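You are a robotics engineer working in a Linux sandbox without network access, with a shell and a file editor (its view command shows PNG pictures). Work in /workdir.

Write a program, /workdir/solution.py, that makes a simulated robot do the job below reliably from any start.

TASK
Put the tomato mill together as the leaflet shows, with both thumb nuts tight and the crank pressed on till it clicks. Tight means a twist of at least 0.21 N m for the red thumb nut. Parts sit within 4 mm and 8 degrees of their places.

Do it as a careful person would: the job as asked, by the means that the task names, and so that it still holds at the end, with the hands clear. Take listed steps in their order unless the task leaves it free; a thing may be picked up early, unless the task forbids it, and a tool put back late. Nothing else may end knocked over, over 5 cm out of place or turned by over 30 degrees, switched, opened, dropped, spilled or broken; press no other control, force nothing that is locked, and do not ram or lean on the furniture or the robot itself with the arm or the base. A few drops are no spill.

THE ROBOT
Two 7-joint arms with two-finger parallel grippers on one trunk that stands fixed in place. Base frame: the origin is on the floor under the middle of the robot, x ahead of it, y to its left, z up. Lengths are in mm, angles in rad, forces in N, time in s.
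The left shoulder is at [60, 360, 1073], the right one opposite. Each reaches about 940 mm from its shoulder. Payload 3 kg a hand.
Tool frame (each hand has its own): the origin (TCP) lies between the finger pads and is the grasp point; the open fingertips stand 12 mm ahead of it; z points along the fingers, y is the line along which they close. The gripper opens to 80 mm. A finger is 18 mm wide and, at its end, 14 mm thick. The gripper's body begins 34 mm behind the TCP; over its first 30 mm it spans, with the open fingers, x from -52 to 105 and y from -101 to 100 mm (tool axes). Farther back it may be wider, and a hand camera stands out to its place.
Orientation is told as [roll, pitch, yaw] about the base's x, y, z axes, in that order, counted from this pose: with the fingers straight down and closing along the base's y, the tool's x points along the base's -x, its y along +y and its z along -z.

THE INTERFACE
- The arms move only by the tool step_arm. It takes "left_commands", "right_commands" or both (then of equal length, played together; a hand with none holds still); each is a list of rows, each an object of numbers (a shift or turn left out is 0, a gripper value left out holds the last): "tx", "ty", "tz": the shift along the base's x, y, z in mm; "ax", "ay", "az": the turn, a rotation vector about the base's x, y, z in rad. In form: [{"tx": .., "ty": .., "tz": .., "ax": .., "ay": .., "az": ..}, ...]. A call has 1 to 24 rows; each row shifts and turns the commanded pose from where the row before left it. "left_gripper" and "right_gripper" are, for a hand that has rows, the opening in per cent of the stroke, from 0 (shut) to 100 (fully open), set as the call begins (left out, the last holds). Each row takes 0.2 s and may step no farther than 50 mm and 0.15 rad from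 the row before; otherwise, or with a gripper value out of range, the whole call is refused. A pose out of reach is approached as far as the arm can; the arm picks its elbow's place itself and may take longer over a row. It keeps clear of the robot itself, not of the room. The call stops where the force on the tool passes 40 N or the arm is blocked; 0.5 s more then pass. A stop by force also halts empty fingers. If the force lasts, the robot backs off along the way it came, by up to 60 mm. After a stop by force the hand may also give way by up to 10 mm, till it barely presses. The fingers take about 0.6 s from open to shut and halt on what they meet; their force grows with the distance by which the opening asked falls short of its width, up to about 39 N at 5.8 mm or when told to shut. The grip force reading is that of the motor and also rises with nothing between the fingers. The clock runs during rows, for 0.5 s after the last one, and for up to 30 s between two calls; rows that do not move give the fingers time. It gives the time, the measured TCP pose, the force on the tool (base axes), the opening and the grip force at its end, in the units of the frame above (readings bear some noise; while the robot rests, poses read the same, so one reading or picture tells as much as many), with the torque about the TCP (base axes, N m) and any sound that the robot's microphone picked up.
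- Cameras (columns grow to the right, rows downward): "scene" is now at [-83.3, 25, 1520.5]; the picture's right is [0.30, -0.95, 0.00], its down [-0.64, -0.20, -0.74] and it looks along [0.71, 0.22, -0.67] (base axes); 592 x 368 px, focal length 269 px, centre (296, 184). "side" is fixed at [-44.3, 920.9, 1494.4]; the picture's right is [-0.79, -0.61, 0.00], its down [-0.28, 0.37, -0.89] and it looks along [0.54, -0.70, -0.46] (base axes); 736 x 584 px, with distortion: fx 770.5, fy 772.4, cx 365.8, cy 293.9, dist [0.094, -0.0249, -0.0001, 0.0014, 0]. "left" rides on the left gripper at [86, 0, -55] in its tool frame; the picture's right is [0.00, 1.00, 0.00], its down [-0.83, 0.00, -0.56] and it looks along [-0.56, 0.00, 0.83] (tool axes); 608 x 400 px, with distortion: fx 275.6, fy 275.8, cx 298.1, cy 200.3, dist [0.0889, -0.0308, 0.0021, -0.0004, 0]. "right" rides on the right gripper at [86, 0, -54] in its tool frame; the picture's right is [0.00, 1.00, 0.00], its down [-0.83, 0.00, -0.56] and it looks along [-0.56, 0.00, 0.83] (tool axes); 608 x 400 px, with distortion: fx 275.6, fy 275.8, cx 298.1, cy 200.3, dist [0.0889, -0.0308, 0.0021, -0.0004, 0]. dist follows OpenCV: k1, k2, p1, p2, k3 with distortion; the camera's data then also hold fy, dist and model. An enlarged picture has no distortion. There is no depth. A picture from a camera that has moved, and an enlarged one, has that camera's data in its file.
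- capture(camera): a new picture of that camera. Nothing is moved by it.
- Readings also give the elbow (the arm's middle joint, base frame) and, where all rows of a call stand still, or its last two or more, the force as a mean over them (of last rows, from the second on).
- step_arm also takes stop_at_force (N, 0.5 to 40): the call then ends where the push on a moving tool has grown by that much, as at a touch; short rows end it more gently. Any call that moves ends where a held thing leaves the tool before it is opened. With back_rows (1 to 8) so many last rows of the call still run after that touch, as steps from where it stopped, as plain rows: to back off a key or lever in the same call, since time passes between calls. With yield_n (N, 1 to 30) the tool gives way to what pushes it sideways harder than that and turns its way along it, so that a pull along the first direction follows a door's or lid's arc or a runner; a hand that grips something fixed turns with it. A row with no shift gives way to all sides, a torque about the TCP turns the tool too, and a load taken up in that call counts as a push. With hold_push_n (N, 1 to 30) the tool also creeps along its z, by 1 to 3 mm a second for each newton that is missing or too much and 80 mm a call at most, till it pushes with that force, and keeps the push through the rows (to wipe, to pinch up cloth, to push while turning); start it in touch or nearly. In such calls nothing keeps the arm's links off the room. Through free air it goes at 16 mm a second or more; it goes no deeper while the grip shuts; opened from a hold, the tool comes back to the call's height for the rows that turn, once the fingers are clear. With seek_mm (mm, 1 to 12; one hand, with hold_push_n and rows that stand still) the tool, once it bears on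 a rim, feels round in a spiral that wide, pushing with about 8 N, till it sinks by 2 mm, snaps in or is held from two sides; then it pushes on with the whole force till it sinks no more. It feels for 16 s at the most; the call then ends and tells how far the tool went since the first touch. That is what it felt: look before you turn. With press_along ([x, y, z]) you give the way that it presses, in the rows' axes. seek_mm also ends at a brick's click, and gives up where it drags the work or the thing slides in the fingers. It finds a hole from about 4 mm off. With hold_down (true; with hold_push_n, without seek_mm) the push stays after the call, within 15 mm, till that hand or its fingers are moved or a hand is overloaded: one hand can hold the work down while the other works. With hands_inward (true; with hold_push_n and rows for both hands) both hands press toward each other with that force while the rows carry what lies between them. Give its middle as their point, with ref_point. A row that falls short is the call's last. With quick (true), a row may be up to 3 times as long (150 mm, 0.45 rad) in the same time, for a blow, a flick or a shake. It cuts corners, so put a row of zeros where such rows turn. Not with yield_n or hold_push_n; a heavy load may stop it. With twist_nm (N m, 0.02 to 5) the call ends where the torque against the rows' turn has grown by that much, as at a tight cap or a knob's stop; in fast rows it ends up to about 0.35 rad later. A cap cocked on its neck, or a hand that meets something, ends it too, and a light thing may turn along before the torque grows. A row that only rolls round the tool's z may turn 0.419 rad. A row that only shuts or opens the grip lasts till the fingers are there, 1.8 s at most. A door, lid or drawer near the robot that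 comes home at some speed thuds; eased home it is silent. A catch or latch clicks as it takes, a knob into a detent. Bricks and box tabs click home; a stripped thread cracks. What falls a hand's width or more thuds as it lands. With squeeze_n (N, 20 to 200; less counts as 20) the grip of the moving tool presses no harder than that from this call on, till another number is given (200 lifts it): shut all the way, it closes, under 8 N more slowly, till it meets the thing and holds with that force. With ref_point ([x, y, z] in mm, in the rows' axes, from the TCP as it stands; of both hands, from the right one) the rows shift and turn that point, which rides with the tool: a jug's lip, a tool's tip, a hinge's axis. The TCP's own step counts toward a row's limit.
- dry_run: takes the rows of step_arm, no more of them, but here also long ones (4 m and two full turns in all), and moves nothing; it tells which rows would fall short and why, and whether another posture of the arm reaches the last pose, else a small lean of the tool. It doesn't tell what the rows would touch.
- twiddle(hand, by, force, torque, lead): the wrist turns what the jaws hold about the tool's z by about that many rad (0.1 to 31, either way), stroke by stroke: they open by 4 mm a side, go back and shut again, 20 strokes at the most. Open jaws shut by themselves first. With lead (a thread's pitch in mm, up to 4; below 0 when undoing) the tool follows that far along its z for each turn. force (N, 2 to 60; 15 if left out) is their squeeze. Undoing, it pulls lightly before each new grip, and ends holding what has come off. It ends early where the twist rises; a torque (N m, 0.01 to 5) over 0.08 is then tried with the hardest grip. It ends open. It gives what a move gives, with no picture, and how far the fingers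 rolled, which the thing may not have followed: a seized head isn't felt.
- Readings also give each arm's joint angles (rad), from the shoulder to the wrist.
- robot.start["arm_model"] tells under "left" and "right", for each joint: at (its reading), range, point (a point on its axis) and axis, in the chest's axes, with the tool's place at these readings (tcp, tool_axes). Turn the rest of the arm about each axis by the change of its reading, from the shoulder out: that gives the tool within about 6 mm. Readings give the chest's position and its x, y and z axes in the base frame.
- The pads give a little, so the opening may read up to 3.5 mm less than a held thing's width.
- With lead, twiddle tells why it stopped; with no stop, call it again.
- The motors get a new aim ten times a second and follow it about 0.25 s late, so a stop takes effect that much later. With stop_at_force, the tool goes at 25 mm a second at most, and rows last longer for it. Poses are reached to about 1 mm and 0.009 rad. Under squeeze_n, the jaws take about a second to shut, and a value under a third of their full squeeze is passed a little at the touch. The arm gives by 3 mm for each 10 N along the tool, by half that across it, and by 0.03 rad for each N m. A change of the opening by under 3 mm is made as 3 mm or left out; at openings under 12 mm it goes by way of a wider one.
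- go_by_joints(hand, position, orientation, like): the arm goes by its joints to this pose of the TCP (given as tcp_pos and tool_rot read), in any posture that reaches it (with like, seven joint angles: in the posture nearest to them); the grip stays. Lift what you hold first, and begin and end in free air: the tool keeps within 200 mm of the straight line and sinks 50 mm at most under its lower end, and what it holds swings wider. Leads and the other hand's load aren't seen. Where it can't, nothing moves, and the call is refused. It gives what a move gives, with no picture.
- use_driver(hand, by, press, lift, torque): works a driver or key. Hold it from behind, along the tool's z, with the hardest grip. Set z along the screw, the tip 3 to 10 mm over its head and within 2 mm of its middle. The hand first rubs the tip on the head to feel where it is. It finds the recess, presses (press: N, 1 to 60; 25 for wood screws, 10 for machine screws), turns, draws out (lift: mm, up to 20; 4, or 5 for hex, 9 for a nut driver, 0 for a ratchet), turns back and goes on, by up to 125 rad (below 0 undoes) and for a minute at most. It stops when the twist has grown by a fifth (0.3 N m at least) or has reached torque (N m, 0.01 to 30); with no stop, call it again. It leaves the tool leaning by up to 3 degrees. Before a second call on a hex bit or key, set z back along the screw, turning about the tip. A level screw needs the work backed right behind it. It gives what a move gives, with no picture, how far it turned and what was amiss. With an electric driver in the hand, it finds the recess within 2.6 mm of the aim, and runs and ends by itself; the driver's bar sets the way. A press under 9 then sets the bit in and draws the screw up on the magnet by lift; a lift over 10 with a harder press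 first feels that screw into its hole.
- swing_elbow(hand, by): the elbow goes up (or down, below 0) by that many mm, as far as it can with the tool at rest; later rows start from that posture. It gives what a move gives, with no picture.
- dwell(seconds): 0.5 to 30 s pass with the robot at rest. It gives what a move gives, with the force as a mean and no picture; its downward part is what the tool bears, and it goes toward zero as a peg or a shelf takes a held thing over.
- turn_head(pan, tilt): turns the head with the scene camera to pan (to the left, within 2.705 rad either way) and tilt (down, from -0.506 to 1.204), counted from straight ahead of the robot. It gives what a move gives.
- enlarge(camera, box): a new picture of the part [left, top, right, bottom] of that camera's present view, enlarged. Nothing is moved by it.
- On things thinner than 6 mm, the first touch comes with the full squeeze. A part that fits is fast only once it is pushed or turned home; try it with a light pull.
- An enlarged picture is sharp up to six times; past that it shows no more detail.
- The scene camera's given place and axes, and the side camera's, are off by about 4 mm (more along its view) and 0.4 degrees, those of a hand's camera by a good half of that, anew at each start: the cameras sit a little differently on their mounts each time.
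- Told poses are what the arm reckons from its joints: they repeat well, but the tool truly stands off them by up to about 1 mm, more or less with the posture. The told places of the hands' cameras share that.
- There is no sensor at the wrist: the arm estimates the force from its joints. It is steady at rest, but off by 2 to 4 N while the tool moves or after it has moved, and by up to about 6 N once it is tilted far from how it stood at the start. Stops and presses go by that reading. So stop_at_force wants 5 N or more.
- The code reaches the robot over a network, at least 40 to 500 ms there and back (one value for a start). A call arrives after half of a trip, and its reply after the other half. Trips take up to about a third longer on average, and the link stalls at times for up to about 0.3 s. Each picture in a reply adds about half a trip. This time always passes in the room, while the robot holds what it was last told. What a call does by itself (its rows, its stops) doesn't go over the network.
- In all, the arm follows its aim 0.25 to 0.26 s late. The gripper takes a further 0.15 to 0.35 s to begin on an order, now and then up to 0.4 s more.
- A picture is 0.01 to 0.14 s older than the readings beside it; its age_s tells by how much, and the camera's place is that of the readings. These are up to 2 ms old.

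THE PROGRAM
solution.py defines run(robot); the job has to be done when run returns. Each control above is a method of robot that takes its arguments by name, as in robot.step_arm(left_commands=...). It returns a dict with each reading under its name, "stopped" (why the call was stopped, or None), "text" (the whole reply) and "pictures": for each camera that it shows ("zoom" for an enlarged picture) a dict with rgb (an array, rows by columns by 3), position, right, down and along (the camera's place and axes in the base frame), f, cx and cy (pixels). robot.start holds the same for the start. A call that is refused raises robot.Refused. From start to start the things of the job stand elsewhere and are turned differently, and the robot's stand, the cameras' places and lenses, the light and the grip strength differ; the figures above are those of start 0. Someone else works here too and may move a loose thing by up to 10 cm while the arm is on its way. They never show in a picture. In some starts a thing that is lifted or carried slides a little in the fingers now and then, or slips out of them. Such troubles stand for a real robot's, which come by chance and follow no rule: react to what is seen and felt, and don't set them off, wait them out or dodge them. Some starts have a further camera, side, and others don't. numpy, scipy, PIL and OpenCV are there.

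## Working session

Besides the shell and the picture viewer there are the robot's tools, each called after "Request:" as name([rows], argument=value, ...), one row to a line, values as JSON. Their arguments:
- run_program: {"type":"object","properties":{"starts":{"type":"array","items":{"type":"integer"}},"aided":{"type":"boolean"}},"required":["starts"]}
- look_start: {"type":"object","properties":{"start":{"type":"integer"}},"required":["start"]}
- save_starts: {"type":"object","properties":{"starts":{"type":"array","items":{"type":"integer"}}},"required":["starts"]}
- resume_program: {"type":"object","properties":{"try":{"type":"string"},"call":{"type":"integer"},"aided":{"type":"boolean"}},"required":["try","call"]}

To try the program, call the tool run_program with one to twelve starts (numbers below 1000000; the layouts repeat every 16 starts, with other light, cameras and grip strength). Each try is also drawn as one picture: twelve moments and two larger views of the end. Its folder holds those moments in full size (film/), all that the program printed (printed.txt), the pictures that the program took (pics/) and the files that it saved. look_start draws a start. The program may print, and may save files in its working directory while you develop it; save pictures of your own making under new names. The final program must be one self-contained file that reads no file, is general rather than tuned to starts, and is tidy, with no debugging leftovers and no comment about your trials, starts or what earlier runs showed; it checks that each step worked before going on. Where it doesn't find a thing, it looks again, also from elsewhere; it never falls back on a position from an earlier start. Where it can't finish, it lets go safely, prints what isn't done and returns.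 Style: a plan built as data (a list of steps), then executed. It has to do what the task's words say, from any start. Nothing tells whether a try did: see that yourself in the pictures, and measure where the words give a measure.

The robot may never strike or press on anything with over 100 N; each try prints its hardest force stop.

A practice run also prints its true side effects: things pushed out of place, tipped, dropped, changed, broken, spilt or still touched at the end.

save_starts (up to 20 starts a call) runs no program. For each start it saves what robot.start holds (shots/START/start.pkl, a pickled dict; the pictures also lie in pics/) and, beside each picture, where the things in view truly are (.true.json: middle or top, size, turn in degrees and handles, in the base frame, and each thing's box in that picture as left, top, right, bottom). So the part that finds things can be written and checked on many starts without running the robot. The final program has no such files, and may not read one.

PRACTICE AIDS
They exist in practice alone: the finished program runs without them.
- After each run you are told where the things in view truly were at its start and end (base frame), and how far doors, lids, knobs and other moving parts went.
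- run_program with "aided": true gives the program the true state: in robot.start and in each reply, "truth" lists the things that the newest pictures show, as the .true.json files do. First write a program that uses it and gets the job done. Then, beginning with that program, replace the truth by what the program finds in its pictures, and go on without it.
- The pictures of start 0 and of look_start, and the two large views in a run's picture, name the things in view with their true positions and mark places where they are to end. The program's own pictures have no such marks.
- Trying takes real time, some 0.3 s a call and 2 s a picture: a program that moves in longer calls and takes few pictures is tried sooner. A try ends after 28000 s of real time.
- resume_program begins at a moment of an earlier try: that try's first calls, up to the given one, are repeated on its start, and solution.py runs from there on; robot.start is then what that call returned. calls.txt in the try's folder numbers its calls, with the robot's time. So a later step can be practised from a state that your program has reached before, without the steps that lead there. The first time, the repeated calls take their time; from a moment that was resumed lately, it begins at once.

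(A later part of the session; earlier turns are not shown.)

```bash
cd /workdir && cat src/f_space.py src/g_bench.py
```

```text
# ---------------------------------------------------------------- free space

WALL, SILL, SILL_FROM = 570.0, 60.0, 235.0  # in the board's frame: the wall past its right end, with a window sill


def kind_of(name):
    return name.split()[-1]


def hand_boxes(gap, load=None):
    """The gripper, with a margin round its body, and what it holds, as boxes (low, high) in the tool's frame."""
    boxes = [((-22, -104, -64), (22, 104, -31)), ((-35, -104, -110), (35, 104, -58)),
             ((-56, -22, -110), (0, 22, -40)), ((68, -20, -90), (112, 20, -43)),
             ((0, -12, -110), (80, 12, -62)), ((-52, -52, -270), (52, 52, -105))]
    finger = ((9, 0, 14.3, -6, 9.4), (6.3, 0, 14.3, -6, 12), (10, 8, 20.5, -14, -6), (11, 12, 26, -34, -14))
    for (half, inner, outer, top, bottom), side in itertools.product(finger, (-1, 1)):
        ys = sorted((side * (gap / 2 + inner), side * (gap / 2 + outer)))
        boxes.append(((-half, ys[0], top), (half, ys[1], bottom)))
    if load:
        points = apply(load.pose, MESHES[kind_of(load.name)].verts)
        boxes.append((points.min(0), points.max(0)))
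    return np.array(boxes, float)


def box_corners(boxes):
    ends = np.array(list(itertools.product((0, 1), repeat=3)))
    return np.where(ends[:, None], boxes[:, 1], boxes[:, 0]).reshape(-1, 3)


BOARD_RIM = np.array([(x, y, 0) for x in np.arange(-BOARD_X, BOARD_X, 3) for y in (-BOARD_Y, BOARD_Y)]
                     + [(x, y, 0) for x in (-BOARD_X, BOARD_X) for y in np.arange(-BOARD_Y, BOARD_Y, 3)])


class Space:
    """The room that the board, the counter, the wall and the given things leave."""

    def __init__(self, poses):
        clouds = [apply(T, MESHES[kind_of(name)].cloud) for name, T in poses.items() if name != 'board']
        self.things = np.concatenate(clouds + [apply(poses['board'], FIXTURES.cloud)])
        self.points = np.r_[self.things, apply(poses['board'], BOARD_RIM)].astype(np.float32)
        self.to_board = inverse(poses['board'])

    def headroom(self, points, radius=0.0):
        """How far the nearest of these balls is from the board, the counter or the wall."""
        x, y, z = apply(self.to_board, points).T
        off_board = (np.abs(x) > BOARD_X + radius) | (np.abs(y) > BOARD_Y + radius)
        by_sill = np.abs(z - SILL_FROM - 35) < 35 + radius
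        return float((np.minimum(z + BOARD_THICKNESS * off_board, WALL - SILL * by_sill - x) - radius).min())

    def hand_room(self, T, boxes, also=np.zeros((0, 3))):
        """The least gap round a hand at T, up to 30 mm; also gives further points to keep off."""
        corners = box_corners(boxes)
        room = min(30.0, self.headroom(apply(T, corners)))
        if room < 0:
            return room
        local = apply(inverse(T), np.r_[self.points, also])
        local = local[np.all((local > corners.min(0) - room) & (local < corners.max(0) + room), 1)]
        for low, high in boxes:
            outside = np.maximum(np.maximum(low - local, local - high), 0)
            room = min(room, math.sqrt(np.einsum('ij,ij->i', outside, outside).min(initial=900.0)))
        return room

    def arm_room(self, arm, joints):
        """The least gap round the elbow, the forearm and the wrist."""
        points = arm.forward(joints)[1]
        balls = np.array([points[3], (points[3] + points[4]) / 2, points[4]])
        nearest = min(np.linalg.norm(self.points - ball, axis=1).min() for ball in balls)
        return min(self.headroom(balls, 85.0), nearest - 85.0)

    def effort(self, arm, poses, boxes, least, also=np.zeros((0, 3))):
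        """What it costs to put the hand at these poses, or None if it is out of reach or has under least mm."""
        room = 30.0
        if np.linalg.norm(flat(poses[0][:3, 3] - arm.rest[:3, 3] * (1, -1, 1))) < 270:
            return None
        for T in poses:
            room = min(room, self.hand_room(T, boxes, also))
            if room < least:
                return None
        strain = 0.0
        for T in poses[:1] + poses[1:][-1:]:
            joints = arm.posture(T)
            if joints is None or self.arm_room(arm, joints) < 0:
                return None
            strain = max(strain, arm.strain(joints))
        across = max(0.0, -arm.side * poses[0][1, 3])
        return strain + across / 250 + 0.25 * max(0.0, least + 2.0 - room)

    def line_is_free(self, T, shift, boxes, least):
        shares = np.linspace(0, 1, int(np.linalg.norm(shift) // 15) + 2)[1:]
        return all(self.hand_room(shifted(T, share * shift), boxes) >= least for share in shares)

    def way_out(self, arm, T, boxes, level, least):
        """A way from pose T up to that level, stepping aside first if it must: its corners and the last posture."""
        if T[2, 3] > level - 4:
            return [T], arm.joints if T is arm.aim else arm.posture(T)
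        least = min(least, self.hand_room(T, boxes) - 0.7)
        directions = [-T[:3, 2]] + [R @ X for R in spins(np.eye(3), 8)]
        for aside in [np.zeros(3)] + [d * far for far in (30, 70) for d in directions]:
            out = shifted(T, aside)
            rise = Z * max(0.0, level - out[2, 3])
            if self.line_is_free(T, aside, boxes, least) and self.line_is_free(out, rise, boxes, least):
                joints = arm.posture(shifted(out, rise))
                if joints is not None:
                    return [out, shifted(out, rise)], joints
        return None, None

    def route(self, arm, goal):
        """A way to the goal through free air: poses on the way up, across and down.

        Also gives the posture to swing into, if the way across is long and has room for a move by the joints."""
        boxes = hand_boxes(arm.gap, arm.load)
        levels = BOARD_TOP + CLEAR + boxes[:, 1, 2].max() + np.array([25, 75, 135, 0, -60])
        near = np.linalg.norm(goal[:3, 3] - arm.aim[:3, 3]) < 150
        ends = min(self.hand_room(T, boxes) for T in (arm.aim, goal)) - 1
        for least, level in itertools.product((15.0, 6.0, 1.5), [0.0] * int(near) + list(levels)):
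            (up, first), (down, last) = (self.way_out(arm, T, boxes, level, least) for T in (arm.aim, goal))
            if first is None or last is None:
                continue
            count = math.ceil(max(np.linalg.norm((up[-1] - down[-1])[:3, 3]) / 20, np.abs(last - first).max() / 0.09))
            postures = np.linspace(first, last, count + 1)[1:-1]
            across = [arm.forward(q)[0] for q in postures]
            room = min((self.hand_room(T, boxes) for T in across), default=30.0)
            if room >= (least if level else max(min(least, ends), 1.0)) \
                    and all(self.arm_room(arm, q) > -15 for q in postures):
                return up, across, down[::-1], last if count > 3 and room > 12 else None
        raise Setback(f'the {arm.name} hand has no free way')


# ---------------------------------------------------------------- finding things

PARTS = ('bar', 'disc', 'crank', 'first nut', 'second nut', 'rotor', 'spring', 'bush')
BULKY = ('leaflet', 'bowl', 'bar')
VANTAGES = ((0.0, 0.45, 560), (0.6, 0.45, 430), (-0.6, 0.45, 430), (0.0, 0.15, 430))  # side, slant, distance


class Bench:
    """Where everything is, and the looking that finds it out."""

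    def __init__(self, robot):
        self.robot = robot
        self.arms = [Arm(robot, 'left'), Arm(robot, 'right')]
        self.poses, self.fitted, self.overview = {}, [], None
        self.witness = None  # the arm that last saw the bowl; the two arms' reckonings differ a little

    def space(self, *without):
        return Space({name: T for name, T in self.poses.items() if name not in without})

    def solids(self, *without):
        """The known things as (mesh, pose), to be allowed for in pictures."""
        return [(FIXTURES if name == 'board' else MESHES[kind_of(name)], T)
                for name, T in self.poses.items() if name not in without]

    def place(self, name, T):
        """Note a thing's pose; the fitted parts go with the bowl."""
        if name == 'bowl':
            for part in self.fitted:
                self.poses[part] = T @ inverse(self.poses['bowl']) @ self.poses[part]
        self.poses[name] = T

    def on_mill(self, name):
        middle = apply(inverse(self.poses['bowl']) @ self.poses[name], MESHES[kind_of(name)].middle)
        return np.linalg.norm(flat(middle)) < 140 and middle[2] > SEAT

    def move(self, arm, goal):
        """Bring a hand to the goal: up, then across by the joints, planned anew from the posture that it has there."""
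        space, stopped = self.space(), None
        up, across, down, joints = space.route(arm, goal)
        for _ in range(3):
            if len(up) > 1 and not stopped:
                stopped = arm.follow(up)
                up, across, down, joints = space.route(arm, goal)
        if len(up) == 1 and joints is not None and not stopped:
            with suppress(self.robot.Refused):
                stopped, up, across = arm.swing_to(down[0], joints), [], []
        stopped = stopped or arm.follow(up + across + down)
        arm.check_load()
        if stopped or not arm.is_at(goal, 4.0):
            raise Setback(f'the {arm.name} hand did not get there ({stopped})')

    def park(self, arm):
        if not arm.is_at(arm.rest, 20):
            self.move(arm, arm.rest)

    def travel(self, arm, goal):
        """Bring a hand to the goal, with the other one out of its way."""
        self.park(self.other(arm))
        self.move(arm, goal)

    def other(self, arm):
        return self.arms[arm is self.arms[0]]

    def nearer_arm(self, point):
        return min(self.arms, key=lambda arm: np.linalg.norm(point - arm.shoulder))

    def viewpoints(self, arm, name, point, distance):
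        """Two free poses that show a point from directions about square to each other, or none."""
        space, boxes, options = self.space(), hand_boxes(STROKE), []
        across = self.poses[name][:3, 1] if name == 'bar' else np.zeros(3)
        others = [cloud for mesh, T in self.solids(name, *self.fitted) for cloud in [apply(T, mesh.cloud) - point]]
        others = np.concatenate(others)
        others = others[others[:, 2] > 12]
        for side in np.arange(-4, 5) * 0.4:
            for slant, stretch in ((0.5, 1.0), (0.5, 1.35), (0.25, 1.35), (0.4, 1.9)):
                T = arm.viewpoint(point, arm.azimuth(point) + side, slant, distance * stretch)
                sight = unit(apply(T, arm.mount[:3, 3]) - point)
                blocked = np.linalg.norm(np.cross(others, sight), axis=1).min(initial=99) < 10
                effort = space.effort(arm, [T], boxes, 15.0)
                if effort is not None:
                    options.append((side, effort + stretch + 2 * blocked + 0.1 * abs(side), T, sight @ across))
                    if not blocked:
                        break
        pairs = [(a[1] + b[1] + abs(abs(a[0] - b[0]) - 1.6) - 2 * min(abs(a[3] - b[3]), 0.5), a[2], b[2])
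                 for a, b in itertools.combinations(options, 2) if a[0] != b[0]]
        best = min(pairs, key=lambda pair: pair[0])[1:] if pairs else []
        return sorted(best, key=lambda T: angle_between(T[:3, 0], arm.tool[:3, 0]))

    def close_views(self, arm, name, point, radius):
        views = []
        for T in self.viewpoints(arm, name, point, 150 + 1.2 * radius):
            self.travel(arm, T)
            if arm.gap < STROKE - 5:
                arm.jaws(STROKE)
            views.append(arm.zoom(point, radius))
            views[-1].hidden_by = views[-1].hand + self.solids(name)
        return views

    def inspect(self, name, arm=None, least=SURE, trust=0.1):
        """Look closely where a thing is thought to be; tells whether it is there, and notes its pose."""
        kind, guess = kind_of(name), self.poses[name]
        point, radius = apply(guess, MESHES[kind].middle), min(MESHES[kind].radius, 118) + 14
        first = self.witness if self.witness and self.on_mill(name) else self.nearer_arm(point)
        for viewer in [arm] if arm else [first, self.other(first)]:
            views = self.close_views(viewer, name, point, radius)
            if views:
                break
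        T, sure = identify(kind, guess, views, trust) if views else (guess, 0.0)
        socket = apply(self.poses['board'], np.add(SOCKET, 7 * Z))
        if sure < least or kind != 'rotor' and np.linalg.norm(apply(T, MESHES[kind].middle) - socket) < 8:
            return False
        self.place(name, T)
        if name == 'bowl':
            self.witness = viewer
        return True

    def take_overview(self, side, slant, distance):
        """Views of the whole work top from above: (spots, view) for small things, and wide views."""
        board, tiles, wide = self.poses['board'], [], []
        for arm in self.arms:
            centre = apply(board, (-230 * arm.side, 20, 0))
            for stretch in (1.0, 0.85, 1.2):
                T = arm.viewpoint(centre, side - 0.15 * arm.side, slant, distance * stretch)
                if self.space().effort(arm, [T], hand_boxes(STROKE), 15.0) is not None:
                    break
            else:
                continue
            self.move(arm, T) if distance > 500 else self.travel(arm, T)
            wide.append(arm.zoom(centre, 1000))
            for x, y in itertools.product((60, 240, 420), (-110, 80, 270)):
                spot = apply(board, (-x * arm.side, y, -3))
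                tiles.append((grid(spot, 105, 3.0), arm.zoom(spot, 150)))
        return tiles, wide

    def candidates(self, name):
        """Poses at which the overview seems to show a thing, likeliest first."""
        kind = kind_of(name)
        core, (tiles, wide) = ROUND_CORES.get(kind, MESHES[kind]), self.overview
        if kind in BULKY:
            offsets = itertools.product((-330, 0, 330), (350,) if kind == 'leaflet' else (50,))
            spots = [apply(self.poses['board'], (x, y, -14 * (kind == 'leaflet'))) for x, y in offsets]
            tiles = [(grid(spot, (250, 170), 5.0), view) for spot in spots for view in wide]
        hits, slack = [], 4.0 if kind in BULKY else 2.2
        for spots, view in tiles:
            view.hidden_by = view.masked = view.hand + self.solids(name)
            best = distinct(scan(core, WAYS_OF_LYING[kind], spots, [view], slack)[:150], core, 25, 2)
            hits += [(score, T, view) for score, T in best]
        checked = []
        for score, T, view in sorted(hits, key=lambda hit: -hit[0])[:10]:
            T, sure = fit(core, T, [view], (slack, slack, 1.0), (min(0.1, 3 / core.radius),) * 3, count=250)
            checked.append((score + sure * paint_agrees(core, T, [view]), T))
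        return [T for _, T in distinct(sorted(checked, key=lambda hit: -hit[0]), core, 25, 3)]

    def search(self, name):
        """Look for a thing all over the work top, from one vantage after another and ever less strictly."""
        for k, vantage in enumerate(VANTAGES):
            if k or self.overview is None:
                self.overview = self.take_overview(*vantage)
            for T in self.candidates(name):
                self.place(name, T)
                if name == 'leaflet' or self.inspect(name, least=SURE + 0.05 * (len(VANTAGES) - 1 - k), trust=0.0):
                    return
                if name != 'bowl':
                    del self.poses[name]
        raise Setback(f'the {name} is nowhere to be seen')

    def locate(self, name, arm=None):
        """Make sure of a thing's pose, with that arm's camera if one is given."""
        if name in self.poses and self.inspect(name, arm):
            return
        self.overview = None
        self.search(name)
        if arm and not self.inspect(name, arm):
            raise Setback(f'the {arm.name} hand cannot see the {name}')

    def find_board(self):
        for rise, pitch in ((140, -0.05), (200, -0.25), (90, 0.1)):
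            for arm in self.arms:
                over = pose(arm.shoulder + (310, -140 * arm.side, rise), heading(-0.15 * arm.side, pitch))
                arm.follow([shifted(arm.aim, Z * max(0.0, over[2, 3] - arm.aim[2, 3] - 80)), over])
                arm.jaws(STROKE)
                arm.sight_fingers()
            views = [arm.zoom(apply(arm.tool, 400 * Z), 1000) for arm in self.arms]
            spots = grid(np.array([600, 0, BOARD_TOP - BOARD_THICKNESS]), (350, 250), 8.0)
            hits = distinct(scan(MESHES['board'], WAYS_OF_LYING['board'], spots, views, 7.0), MESHES['board'], 20, 4)
            tries = [fit(MESHES['board'], T, views, (6, 6, 1), (0.001, 0.001, 0.015), count=900) for _, T in hits]
            T, sure = max(tries, key=lambda t: t[1])
            if sure > SURE:
                return self.place('board', T)
        raise Setback('the board is nowhere to be seen')

    def calibrate(self, arm):
        """Settle how a hand's camera sits, from steep and slanting views of the bowl."""
        point, views, finger_views = apply(self.poses['bowl'], 110 * Z), [], []
        for side, slant in ((-1.1, 0.55), (-1.1, 0.1), (0.0, 0.6), (1.1, 0.1), (1.1, 0.55)):
            T = arm.viewpoint(point, arm.azimuth(point) + side, slant, 300)
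            if self.space().effort(arm, [T], hand_boxes(STROKE), 15.0) is not None:
                self.travel(arm, T)
                views.append(arm.zoom(point, 130))
                finger_views = finger_views or arm.sight_fingers()
        if len(views) > 2 and finger_views:
            arm.mount = fit_camera(arm.mount, self.poses['bowl'], views, finger_views)[0]

    def survey(self):
        """Find everything once, so that the hands can keep clear of it; a missing part is sought again in its turn."""
        self.find_board()
        with suppress(Setback):
            self.search('leaflet')
        self.search('bowl')
        for arm in self.arms:
            with suppress(Setback):
                self.calibrate(arm)
        for name in PARTS:
            with suppress(Setback):
                self.search(name)
```

```bash
cd /workdir && cat src/h_grips.py
```

```text
# ---------------------------------------------------------------- ways to take a part and to put it down

STEEPEST = math.radians(52)
STANDOFF, SNUG = 45.0, 1.2  # how far back the hand starts its way in, and the least gap round it


@dataclass
class Hold:
    """An upright stretch of a part that the pads can take, and the heights for the TCP on it, best first."""
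    width: float
    span: tuple
    heights: tuple
    x: float = 0.0
    round: bool = True  # else the jaws can close only along the part's y


HOLDS = {
    'disc': [Hold(22.0, (3.2, 17), (21.5,))],
    'rotor': [Hold(8.0, (31, 98), (80, 65, 50))],
    'spring': [Hold(17.0, (0, 34), (37, 28, 17))],
    'bar': [Hold(25.6, (0, 7), (9,), x, False) for x in (0, -35, 35)],
    'bush': [Hold(24.0, (5.5, 14.5), (18.5, 10, 1))],
    'nut': [Hold(29.6, (4, 17), (15.5, 10.5, 3))],
    'crank': [Hold(21.8, (0, 19), (14,), 0, False), Hold(25.0, (26, 42), (34,), 63)],
}
ROLLERS = ('spring', 'bush', 'nut')


@dataclass
class Move:
    """One carry: the arm, where it takes its load with the jaws that far open, and where it leaves it."""
    cost: float
    arm: Arm
    load: Load
    pick: np.ndarray
    opening: float
    leave: np.ndarray = None
    fits: bool = False


def askew(load):
    """The angle between a load's upright and the line of the fingers."""
    return angle_between(load.pose[:3, 2], -Z)


def tool_poses(kind, T):
    """The ways to put the pads on a part at pose T: (cost, tool pose, hold), likeliest first."""
    axis, found = T[:3, 2], []
    level = unit(np.cross(Z if abs(axis[2]) < 0.998 else X, axis))
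    for order, hold in enumerate(HOLDS[kind]):
        first, count = (level, 24) if hold.round else (T[:3, 1], 2)
        for spin, lean in itertools.product(np.arange(count) * 2 * math.pi / count, np.radians(range(-180, 180, 5))):
            closing = turn(axis * spin) @ first
            fingers = turn(closing * lean) @ -axis
            if angle_between(fingers, -Z) < STEEPEST:
                R = np.c_[np.cross(closing, fingers), closing, fingers]
                cost = 2 * abs(lean) + 0.7 * angle_between(fingers, -Z) + abs(closing[2]) + order
                found += [(cost + 0.4 * rank, pose(apply(T, (hold.x, 0, height)), R), hold)
                          for rank, height in enumerate(hold.heights)]
    return sorted(found, key=lambda way: way[0])


def roomy_grip(space, T, own, tool, hold):
    """The tool's pose, raised as far as it must be, and the opening with which the hand gets round a part, or None."""
    line = apply(T, [(hold.x, 0, z) for z in np.arange(*hold.span, 0.5)])
    for rise in (0, 2, 4, 6, 9):
        raised = shifted(tool, rise * Z)
        x, _, z = apply(inverse(raised), line).T
        if ((np.abs(x) < 8) & (z > -6) & (z < 11)).sum() > 8:
            for spare in (16, 8):
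                if space.hand_room(raised, hand_boxes(hold.width + spare), own) >= SNUG:
                    return 0.1 * rise + (16 - spare) / 16, raised, hold.width + spare
    return None


def best_move(space, arms, name, T, wanted, ending, failed):
    """The cheapest carry that starts with a wanted grip on a part at pose T and has an ending, or None."""
    own, endings, moves = apply(T, MESHES[kind_of(name)].cloud), {}, []
    for floor, first, hold in tool_poses(kind_of(name), T):
        if len(moves) > 40 or any(move.cost < floor for move in moves):
            break
        grip = wanted(Load(name, inverse(first) @ T, hold)) and roomy_grip(space, T, own, first, hold)
        if not grip:
            continue
        price, tool, opening = grip
        load, boxes = Load(name, inverse(tool) @ T, hold, tool[2, :3]), hand_boxes(opening)
        way = [tool @ pose(-back * Z) for back in (0, 12, 25, STANDOFF)]
        for arm in arms:
            tried = any(arm is old.arm and np.allclose(tool, old.pick, atol=(0.4, 0.4, 0.4, 6)) for old in failed)
            effort = None if arm.posture(tool) is None else space.effort(arm, way, boxes, SNUG, own)
            if effort is None:
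                continue
            spin = load.pose[:3, 0] * (name in ('rotor', 'bar', 'crank'))
            key = arm.name, *np.r_[load.pose[:3, 2:].flat, spin, load.up].round(1)
            if key not in endings:
                endings[key] = ending(arm, load)
            if endings[key]:
                cost, leave = endings[key]
                moves.append(Move(floor + price + effort + 1.5 * tried + cost, arm, load, tool, opening, leave))
    return min(moves, key=lambda move: move.cost, default=None)


def fitting(space, arm, load, step, seat):
    """The easiest pose in which the tool can leave its load on the seat: (cost, pose), or None."""
    boxes, options = hand_boxes(load.hold.width + 9), []
    count = 2 if kind_of(load.name) == 'bar' else 24
    for k, R in enumerate(spins(np.eye(3), count)):
        seated = seat @ pose(R=R) @ inverse(load.pose)
        over = shifted(seated, Z * (CLEAR - step.seat[2]))
        if arm.posture(over) is None:
            continue
        for fall in np.arange(0, step.fall + 1, 2):
            tool = shifted(seated, fall * Z)
            if space.hand_room(tool, boxes) >= SNUG:
                effort = space.effort(arm, [tool, shifted(tool, 15 * Z), over], boxes, SNUG)
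                if effort is not None:
                    options.append((effort + 0.05 * fall + step.facing * (k > 0), tool))
                break
    return min(options, key=lambda option: option[0], default=None)


def free_spots(space, board, radius, giver, taker):
    """Clear places on the board where one arm may leave a part for an arm to take: (cost, spot), best first."""
    near = (giver.shoulder + taker.shoulder) / 2 * (1, 0.7, 1) + 420 * X
    spots = apply(board, grid(np.zeros(3), (BOARD_X - 40 - radius, max(BOARD_Y - 45 - radius, 0)), 30.0))
    room = np.array([np.linalg.norm(flat(space.things[::4] - spot), axis=1).min() for spot in spots]) - radius
    reach = np.max([np.linalg.norm(flat(spots - arm.shoulder), axis=1) for arm in (giver, taker)], 0)
    costs = np.linalg.norm(flat(spots - near), axis=1) / 200 + (110 - room).clip(0) / 40 + (reach - 650).clip(0) / 50
    kept = []
    for k in np.argsort(costs):
        if room[k] > 15 and reach[k] < 770 and all(np.linalg.norm(spots[k] - other) > 80 for _, other in kept):
            kept.append((costs[k], spots[k]))
    return kept


def setting_down(space, arm, load, ups, spots):
    """The best pose in which the tool can leave its load on one of the spots: (cost, pose), or None.

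    ups are the directions in the tool's frame that may then point up, best first."""
    mesh, boxes = MESHES[kind_of(load.name)], hand_boxes(load.hold.width + 12)
    for rank, up in enumerate(ups):
        lowest = (apply(load.pose, mesh.verts) @ up).min()
        fall = max(0.3, lowest - (box_corners(boxes) @ up).min() + SNUG + 0.2)
        if fall > 3.0 + 0.5 * rank or angle_between(up, -Z) > STEEPEST:
            continue
        for price, spot in spots[:6]:
            options = []
            for R in spins(swing(DOWN @ up, Z) @ DOWN, 12):
                tool = pose(spot - flat(R @ apply(load.pose, mesh.middle)) + (fall - lowest) * Z, R)
                effort = space.effort(arm, [tool, shifted(tool, 30 * Z), tool @ pose(-STANDOFF * Z)], boxes, SNUG)
                if effort is not None:
                    options.append((0.4 * rank + 0.3 * fall + price + effort, tool))
            if options:
                return min(options, key=lambda option: option[0])
    return None


def choose_move(bench, step, failed):
    """The next carry for a part: to its seat if a grip allows that, else to where and how it can be taken better."""
    name, kind = step.name, kind_of(step.name)
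    T, space, seat = bench.poses[name], bench.space(name), bench.poses['bowl'] @ pose(step.seat)
    if not bench.on_mill(name):
        move = best_move(space, bench.arms, name, T,
                         lambda load: askew(load) < step.askew + 0.01 and (load.hold.x == 0 or kind == 'bar'),
                         lambda arm, load: fitting(space, arm, load, step, seat), failed)
        if move:
            return replace(move, fits=True)
    hold = HOLDS[kind][0]
    square = Load(name, inverse(pose(hold.heights[0] * Z, DOWN)), hold)
    able = [arm for arm in bench.arms if fitting(space, arm, square, step, seat)] or [bench.nearer_arm(seat[:3, 3])]
    spots = {arm: free_spots(space, bench.poses['board'], MESHES[kind].radius, arm, arm if arm in able else able[0])
             for arm in bench.arms}
    upright = np.radians(range(0, 41 if kind == 'rotor' else 16, 5))
    for leans in [upright] + [upright + math.pi / 2] * int(kind in ROLLERS and T[2, 2] < -0.3) + [None]:
        def ending(arm, load):
            axis = load.pose[:3, 2]
            ups = [load.up] if leans is None else [turn(unit(np.cross(axis, -Z)) * lean) @ axis for lean in leans]
            return setting_down(space, arm, load, ups, spots[arm])

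        move = best_move(space, bench.arms, name, T,
                         lambda load: leans is None or askew(load) < leans[-1] + STEEPEST, ending, failed)
        if move:
            return move
    raise Setback(f'no hand can get at the {name}')
```

```bash
cd /workdir && cat src/i_job.py
```

```text
# ---------------------------------------------------------------- fastening

THREAD, PITCH, TIGHT = 6.0, 1.0, 0.3  # how far a nut runs down its stud, how far a turn, and the twist to aim at
CATCH = 1.5  # how far the crank sinks as it clicks


def screw_down(arm):
    """Run the nut between the jaws down its stud; tells whether it has proved tight."""
    rolled = 0.0
    for _ in range(7):
        reply = arm.twiddle(by=20.0, lead=PITCH, torque=TIGHT)
        rolled += reply['fingers rolled']
        if reply['stopped'] and arm.proof_twist(TIGHT) > TIGHT - 0.05:
            return True
        if rolled > (THREAD + 3) / PITCH * 2 * math.pi:
            break
    return False


def press_on(arm):
    """Press the crank between the jaws down its shaft; tells whether it was heard to click."""
    for push in (26.0, 30.0, 30.0):
        arm.play([{}] * 10, hold_push_n=push)
        if arm.reply.get('heard') in ('snap', 'click'):
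            return True
    return False


# ---------------------------------------------------------------- handling

ATTEMPTS = 14


@dataclass
class Mark:
    """A feature of the mill that a part goes onto: whose it is, its shape, and its top in that thing's frame."""
    owner: str
    mesh: Mesh
    top: tuple


def sighted_top(mark, T, views):
    """Where the lines of sight to a mark meet, with its owner near pose T; the last view counts most."""
    top, weights, pull, count = apply(T, mark.top), 0.05 * np.eye(3), np.zeros(3), 0
    for view in views:
        seen, sure = fit(mark.mesh, T, [view], (1.5,) * 3, (0.003,) * 3, about=mark.top)
        if sure > SURE:
            ray = unit(top - view.eye)
            weight = (np.eye(3) - np.outer(ray, ray)) * (2 if view is views[-1] else 1)
            weights, pull, count = weights + weight, pull + weight @ (apply(seen, mark.top) - top), count + 1
    if 2 * count < max(len(views), 1):
        raise Setback(f'the {mark.owner} is not where it was')
    return top + np.linalg.solve(weights, pull)


def clamped(load):
    """The load as flat pads leave it: in the middle between them, and square to them."""
    T, hold = load.pose, load.hold
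    side = unit(Y - T[:3, 2] * T[1, 2]) if hold.round else T[:3, 1] * np.sign(T[1, 1])
    middle = apply(T, (hold.x, 0, np.clip(inverse(T)[2, 3], *hold.span)))
    return replace(load, pose=nudged(T, np.r_[-middle[1] * Y, rotvec(swing(side, Y))], middle))


class Job(Bench):
    """The handling of the parts."""

    def __init__(self, robot):
        super().__init__(robot)
        self.fast, self.failed = set(), []

    def sight_marks(self, arm, marks, facing):
        """The tops of the marks for this arm, seen from just above the first with the hand facing three ways."""
        space, boxes, views = self.space(), hand_boxes(STROKE), [[] for _ in marks]
        tops = [apply(self.poses[mark.owner], mark.top) for mark in marks]
        yaw = math.atan2(-facing[1, 0], -facing[0, 0])
        for sides in ((1.5, 0.8, 2.3), (-1.5, -0.8, -2.3), (0.0, 0.4, -0.4)):
            poses = (pose(tops[0] + rise * Z, heading(yaw + side)) for rise in (32, 55, 80) for side in sides)
            over = next((T for T in poses if space.effort(arm, [T], boxes, 14.0) is not None), None)
            if over is None:
                continue
            self.travel(arm, over)
            for mark, top, seen in zip(marks, tops, views):
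                if arm.sees(top):
                    view = arm.zoom(top - 8 * Z, 20)
                    view.hidden_by = view.hand + self.solids(mark.owner)
                    seen += [view] * (len(view.outline(mark.mesh, self.poses[mark.owner], 100)[0]) > 25)
        return [sighted_top(mark, self.poses[mark.owner], seen) for mark, seen in zip(marks, views)]

    def confirm(self, arm, name, within):
        """Check with one view that a thing has stayed where it was; gives the shift that the view suggests."""
        mesh, T = MESHES[kind_of(name)], self.poses[name]
        view = arm.zoom(apply(T, mesh.middle), mesh.radius + 10)
        view.hidden_by = view.hand + self.solids(name)
        seen, sure = fit(mesh, T, [view], (1.5, 1.5, 0.3), (0.3 / mesh.radius,) * 3)
        shift = apply(seen, mesh.middle) - apply(T, mesh.middle)
        if sure < SURE or np.linalg.norm(shift) > within:
            raise Setback(f'the {name} is not where it was')
        return shift

    def grip(self, move):
        """Close the pads on a part where it lies."""
        arm, name = move.arm, move.load.name
        arm.jaws(move.opening)
        self.travel(arm, move.pick @ pose(-STANDOFF * Z))
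        shift = self.confirm(arm, name, 4.0)
        goal, T = shifted(move.pick, shift), shifted(self.poses[name], shift)
        if not arm.follow([goal @ pose(-22 * Z)], 5.0, stop_at_force=TOUCH):
            arm.home_in(goal @ pose(-22 * Z))
            arm.advance(22 * goal[:3, 2], 3.0)
        if arm.is_at(goal, 4.0):
            arm.jaws(0)
            arm.load = clamped(replace(move.load, pose=inverse(arm.tool) @ T))
        if not arm.holds():
            arm.load = None
            arm.jaws(move.opening)
            arm.follow([goal @ pose(-STANDOFF * Z)], 12.0)
            raise Setback(f'the fingers did not get the {name}')
        del self.poses[name]
        self.overview = None

    def take(self, move):
        """Grip a part and lift it: straight up, or the way the hand came if there is no room above."""
        self.grip(move)
        arm = move.arm
        free = self.space().line_is_free(arm.aim, 30 * Z, hand_boxes(arm.gap), SNUG / 2)
        arm.follow([shifted(arm.aim, 30 * (Z if free else -arm.aim[:3, 2]))], 8.0)
        arm.check_load()

    def sight_load(self, arm):
        """Find how the load sits between the pads."""
        load = arm.load
        mesh, pinch = MESHES[kind_of(load.name)], inverse(load.pose)[:3, 3]
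        view = arm.zoom(apply(arm.tool @ load.pose, mesh.middle), min(mesh.radius, 70) + 8)
        view.hidden_by = view.hand[:1]
        (T, sure), (slid, surer) = (fit(mesh, view.tool @ load.pose, [view], (slip, 0.3, slip),
                                        (0.01, swivel, 0.01), view.tool, pinch)
                                    for slip, swivel in ((0.8, 0.015), (5.0, 0.125)))
        if max(sure, surer) < SURE:
            raise Setback(f'the {load.name} does not sit well in the hand')
        load.pose = inverse(view.tool) @ (slid if surer > sure + 0.05 else T)

    def release(self, arm):
        """Count the load among the things that lie still."""
        if arm.load:
            self.poses[arm.load.name], arm.load = arm.tool @ arm.load.pose, None

    def let_go(self, arm):
        """Open the jaws and draw the hand back."""
        self.release(arm)
        arm.jaws(arm.gap + 11)
        arm.follow([arm.aim @ pose(-STANDOFF * Z)], 12.0)

    def set_down(self, arm, leave):
        self.travel(arm, shifted(leave, 30 * Z))
        arm.advance(leave[:3, 3] - arm.tool[:3, 3], 2.5)
        arm.check_load()
        self.let_go(arm)

    def mount(self, step, move):
        """Take a part, bring it over its place and lower it on."""
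        arm, bowl = move.arm, self.poses['bowl']
        tops = self.sight_marks(arm, step.marks, move.leave) if step.marks else [apply(bowl, STUD_TOP * Z)]
        up, along = bowl[:3, 2], None
        if len(tops) == 3:
            tops, along = [tops[0], (tops[1] + tops[2]) / 2], unit(tops[2] - tops[1])
        planned = inverse(bowl) @ move.leave @ move.load.pose
        seat = tops[-1] + up * (planned[2, 3] + step.run - apply(inverse(bowl), tops[-1])[2])
        self.take(move)
        self.travel(arm, shifted(move.leave, up * (CLEAR - planned[2, 3])))
        self.sight_load(arm)
        if askew(arm.load) > step.askew + 0.08:
            raise Setback(f'the {step.name} has turned in the hand')
        self.confirm(arm, 'bowl', 4.0)
        held = arm.tool @ arm.load.pose
        R = swing(held[:3, 2], up) @ held[:3, :3]
        if along is not None:
            along = along - up * (along @ up)
            R = swing(R[:, 0], along * np.sign(R[:, 0] @ along)) @ R
        for top in tops:
            self.enter(arm, pose(top, R), top is not tops[0])
        self.lower(arm, pose(seat, R))

    def enter(self, arm, T, threaded):
        """Bring the load to just above pose T: across and then down, or, if it is lined up on the shaft, down first."""
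        tool, up = T @ pose(2.5 * Z) @ inverse(arm.load.pose), T[:3, 2]
        if threaded:
            self.lower(arm, arm.tool @ arm.load.pose @ pose(Z * (up @ (tool - arm.tool)[:3, 3])))
        stopped = arm.follow([shifted(tool, up * (up @ (arm.aim - tool)[:3, 3])), tool], 4.0, stop_at_force=TOUCH)
        arm.check_load()
        if stopped:
            raise Setback(f'the {arm.load.name} caught on its way down')
        arm.home_in(tool, arm.load.pose[:3, 3])

    def lower(self, arm, T):
        """Lower the load to pose T, feeling for the way in if it bears on a rim."""
        def short():
            return T[:3, 2] @ (arm.tool @ arm.load.pose - T)[:3, 3]

        arm.advance(-max(short(), 0.0) * T[:3, 2], 2.0)
        arm.check_load()
        if short() > 2.5:
            arm.play([{}] * 3, hold_push_n=8.0, seek_mm=3.0, press_along=list(-T[:3, 2]))
            arm.check_load()
        if short() > 2.5:
            raise Setback(f'the {arm.load.name} does not go down')

    def finish(self, step, arm):
        """Fasten the load, if the step asks for that, and leave it."""
        self.release(arm)
        if step.fasten and step.fasten(arm):
            self.fast.add(step.name)
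        self.let_go(arm)
        if step.fasten:
            self.locate('bowl', arm)

    def offset(self, step):
        """A part's pose as seen from its seat."""
        return inverse(self.poses['bowl'] @ pose(step.seat)) @ self.poses[step.name]

    def seated(self, step, above=0.0):
        """Whether a part is on its seat, or straight over it by no more than above."""
        off = self.offset(step)
        across = abs(off[1, 0]) if step.name == 'bar' else 0.0
        return (np.linalg.norm(off[:2, 3]) < 7.0 and -3.0 < off[2, 3] < 3.0 + above
                and angle_between(off[:3, 2], Z) < 0.11 and across < 0.03)

    def fasten_again(self, step):
        """Take hold of a part that is already on its stud or shaft, and go on with it there."""
        move = best_move(self.space(step.name), self.arms, step.name, self.poses[step.name],
                         lambda load: askew(load) < 0.01 and load.hold.x == 0, lambda arm, load: (0.0, None), [])
        if move is None:
            raise Setback(f'no hand can get at the {step.name}')
        self.grip(move)
        self.finish(step, move.arm)

    def attempt(self, step):
        """Look at a part, and tick it off if it is home; else make the next move with it."""
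        self.locate(step.name)
        if not self.on_mill(step.name):
            self.fast.discard(step.name)
        if step.name in self.fast and not self.seated(step):
            self.locate('bowl', self.other(self.witness))
            raise Setback(f'the {step.name} is fast but does not look seated')
        if self.seated(step) and (step.name in self.fast or not step.fasten):
            self.fitted.append(step.name)
        elif step.fasten and self.seated(step, step.run):
            self.fasten_again(step)
        else:
            move = choose_move(self, step, self.failed)
            self.failed.append(move)
            if move.fits:
                self.locate('bowl', move.arm)
                self.mount(step, move)
                self.finish(step, move.arm)
            else:
                self.take(move)
                self.set_down(move.arm, move.leave)

    def put_aside(self, arm):
        """Set a hand's load down on a clear spot."""
        space, load = self.space(), arm.load
        spots = free_spots(space, self.poses['board'], MESHES[kind_of(load.name)].radius, arm, arm)
        found = setting_down(space, arm, load, [load.pose[:3, 2], load.up], spots)
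        if found is None:
            raise Setback(f'there is no clear spot for the {load.name}')
        self.set_down(arm, found[1])

    def free_hands(self):
        """Put down what is still held: on a clear spot, or failing that on whatever is under it."""
        for arm in self.arms:
            for _ in range(3):
                with suppress(Setback):
                    if arm.load:
                        self.put_aside(arm)
            if arm.load:
                arm.advance(Z * (BOARD_TOP - BOARD_THICKNESS - arm.tool[2, 3]), 4.0)
                self.let_go(arm)

    def carry_out(self, plan):
        """Work through the plan; gives the steps that are left undone."""
        for step in plan:
            self.failed = []
            for _ in range(ATTEMPTS):
                try:
                    self.attempt(step)
                except (Setback, self.robot.Refused) as setback:
                    print(f'{step.name}: {setback}')
                    self.free_hands()
                    with suppress(Setback):
                        self.locate('bowl')
                if step.name in self.fitted:
                    break
            else:
                break
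        return [step for step in plan if step.name not in self.fitted]


# ---------------------------------------------------------------- the plan

@dataclass
class Step:
    """One part to fit: its seat in the bowl's frame, and the marks that it goes over in turn."""
    name: str
    seat: tuple
    marks: list
    fasten: object = None  # what makes it fast
    run: float = 0.0  # how far it goes down as it is made fast
    askew: float = 0.0  # how far the fingers may lean from the part's upright
    fall: float = 0.0  # how far above its seat it may be let go, where the hand has no room lower down
    facing: float = 0.0  # what it is worth to have it point the way the leaflet draws it


HUB = Mark('disc', Mesh(lathe([(11, 3.2), (11, 17.1), (10.1, 18), (5.5, 18), (4.6, 17.1), (4.6, 0)], hollow=True)),
           (0, 0, 18))
SHAFT = Mark('rotor', Mesh(rotor_core()[2]), (0, 0, ROTOR_LENGTH))
BAR_HOLE = Mark('bar', Mesh(bar_solids()[2]), (0, 0, 5))
STUDS = [Mark('bowl', Mesh(stud(side)), (side * STUD_X, 0, STUD_TOP)) for side in (-1, 1)]

PLAN = [
    Step('disc', (0, 0, SEAT), [], fall=26),
    Step('rotor', (0, 0, ROTOR_FOOT), [HUB], askew=0.96, facing=1.0),
    Step('spring', (0, 0, ROTOR_FOOT + 33), [SHAFT], askew=0.52, fall=8),
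    Step('bar', (0, 0, EAR), [SHAFT, *STUDS]),
    Step('bush', (0, 0, EAR), [SHAFT, BAR_HOLE], askew=0.35),
    Step('first nut', (-STUD_X, 0, BAR_TOP), STUDS[:1], screw_down, THREAD),
    Step('second nut', (STUD_X, 0, BAR_TOP), STUDS[1:], screw_down, THREAD),
    Step('crank', (0, 0, ROTOR_FOOT + ROTOR_LENGTH - 15), [SHAFT], press_on, CATCH, facing=2.0),
]


def run(robot):
    job, undone = Job(robot), PLAN
    try:
        job.survey()
        undone = job.carry_out(PLAN)
    except Setback as setback:
        print(setback)
    for arm in job.arms * ('board' in job.poses):
        with suppress(Setback):
            job.park(arm)
    print('Not fitted: ' + ', '.join(step.name for step in undone) if undone else 'The mill is put together.')
```

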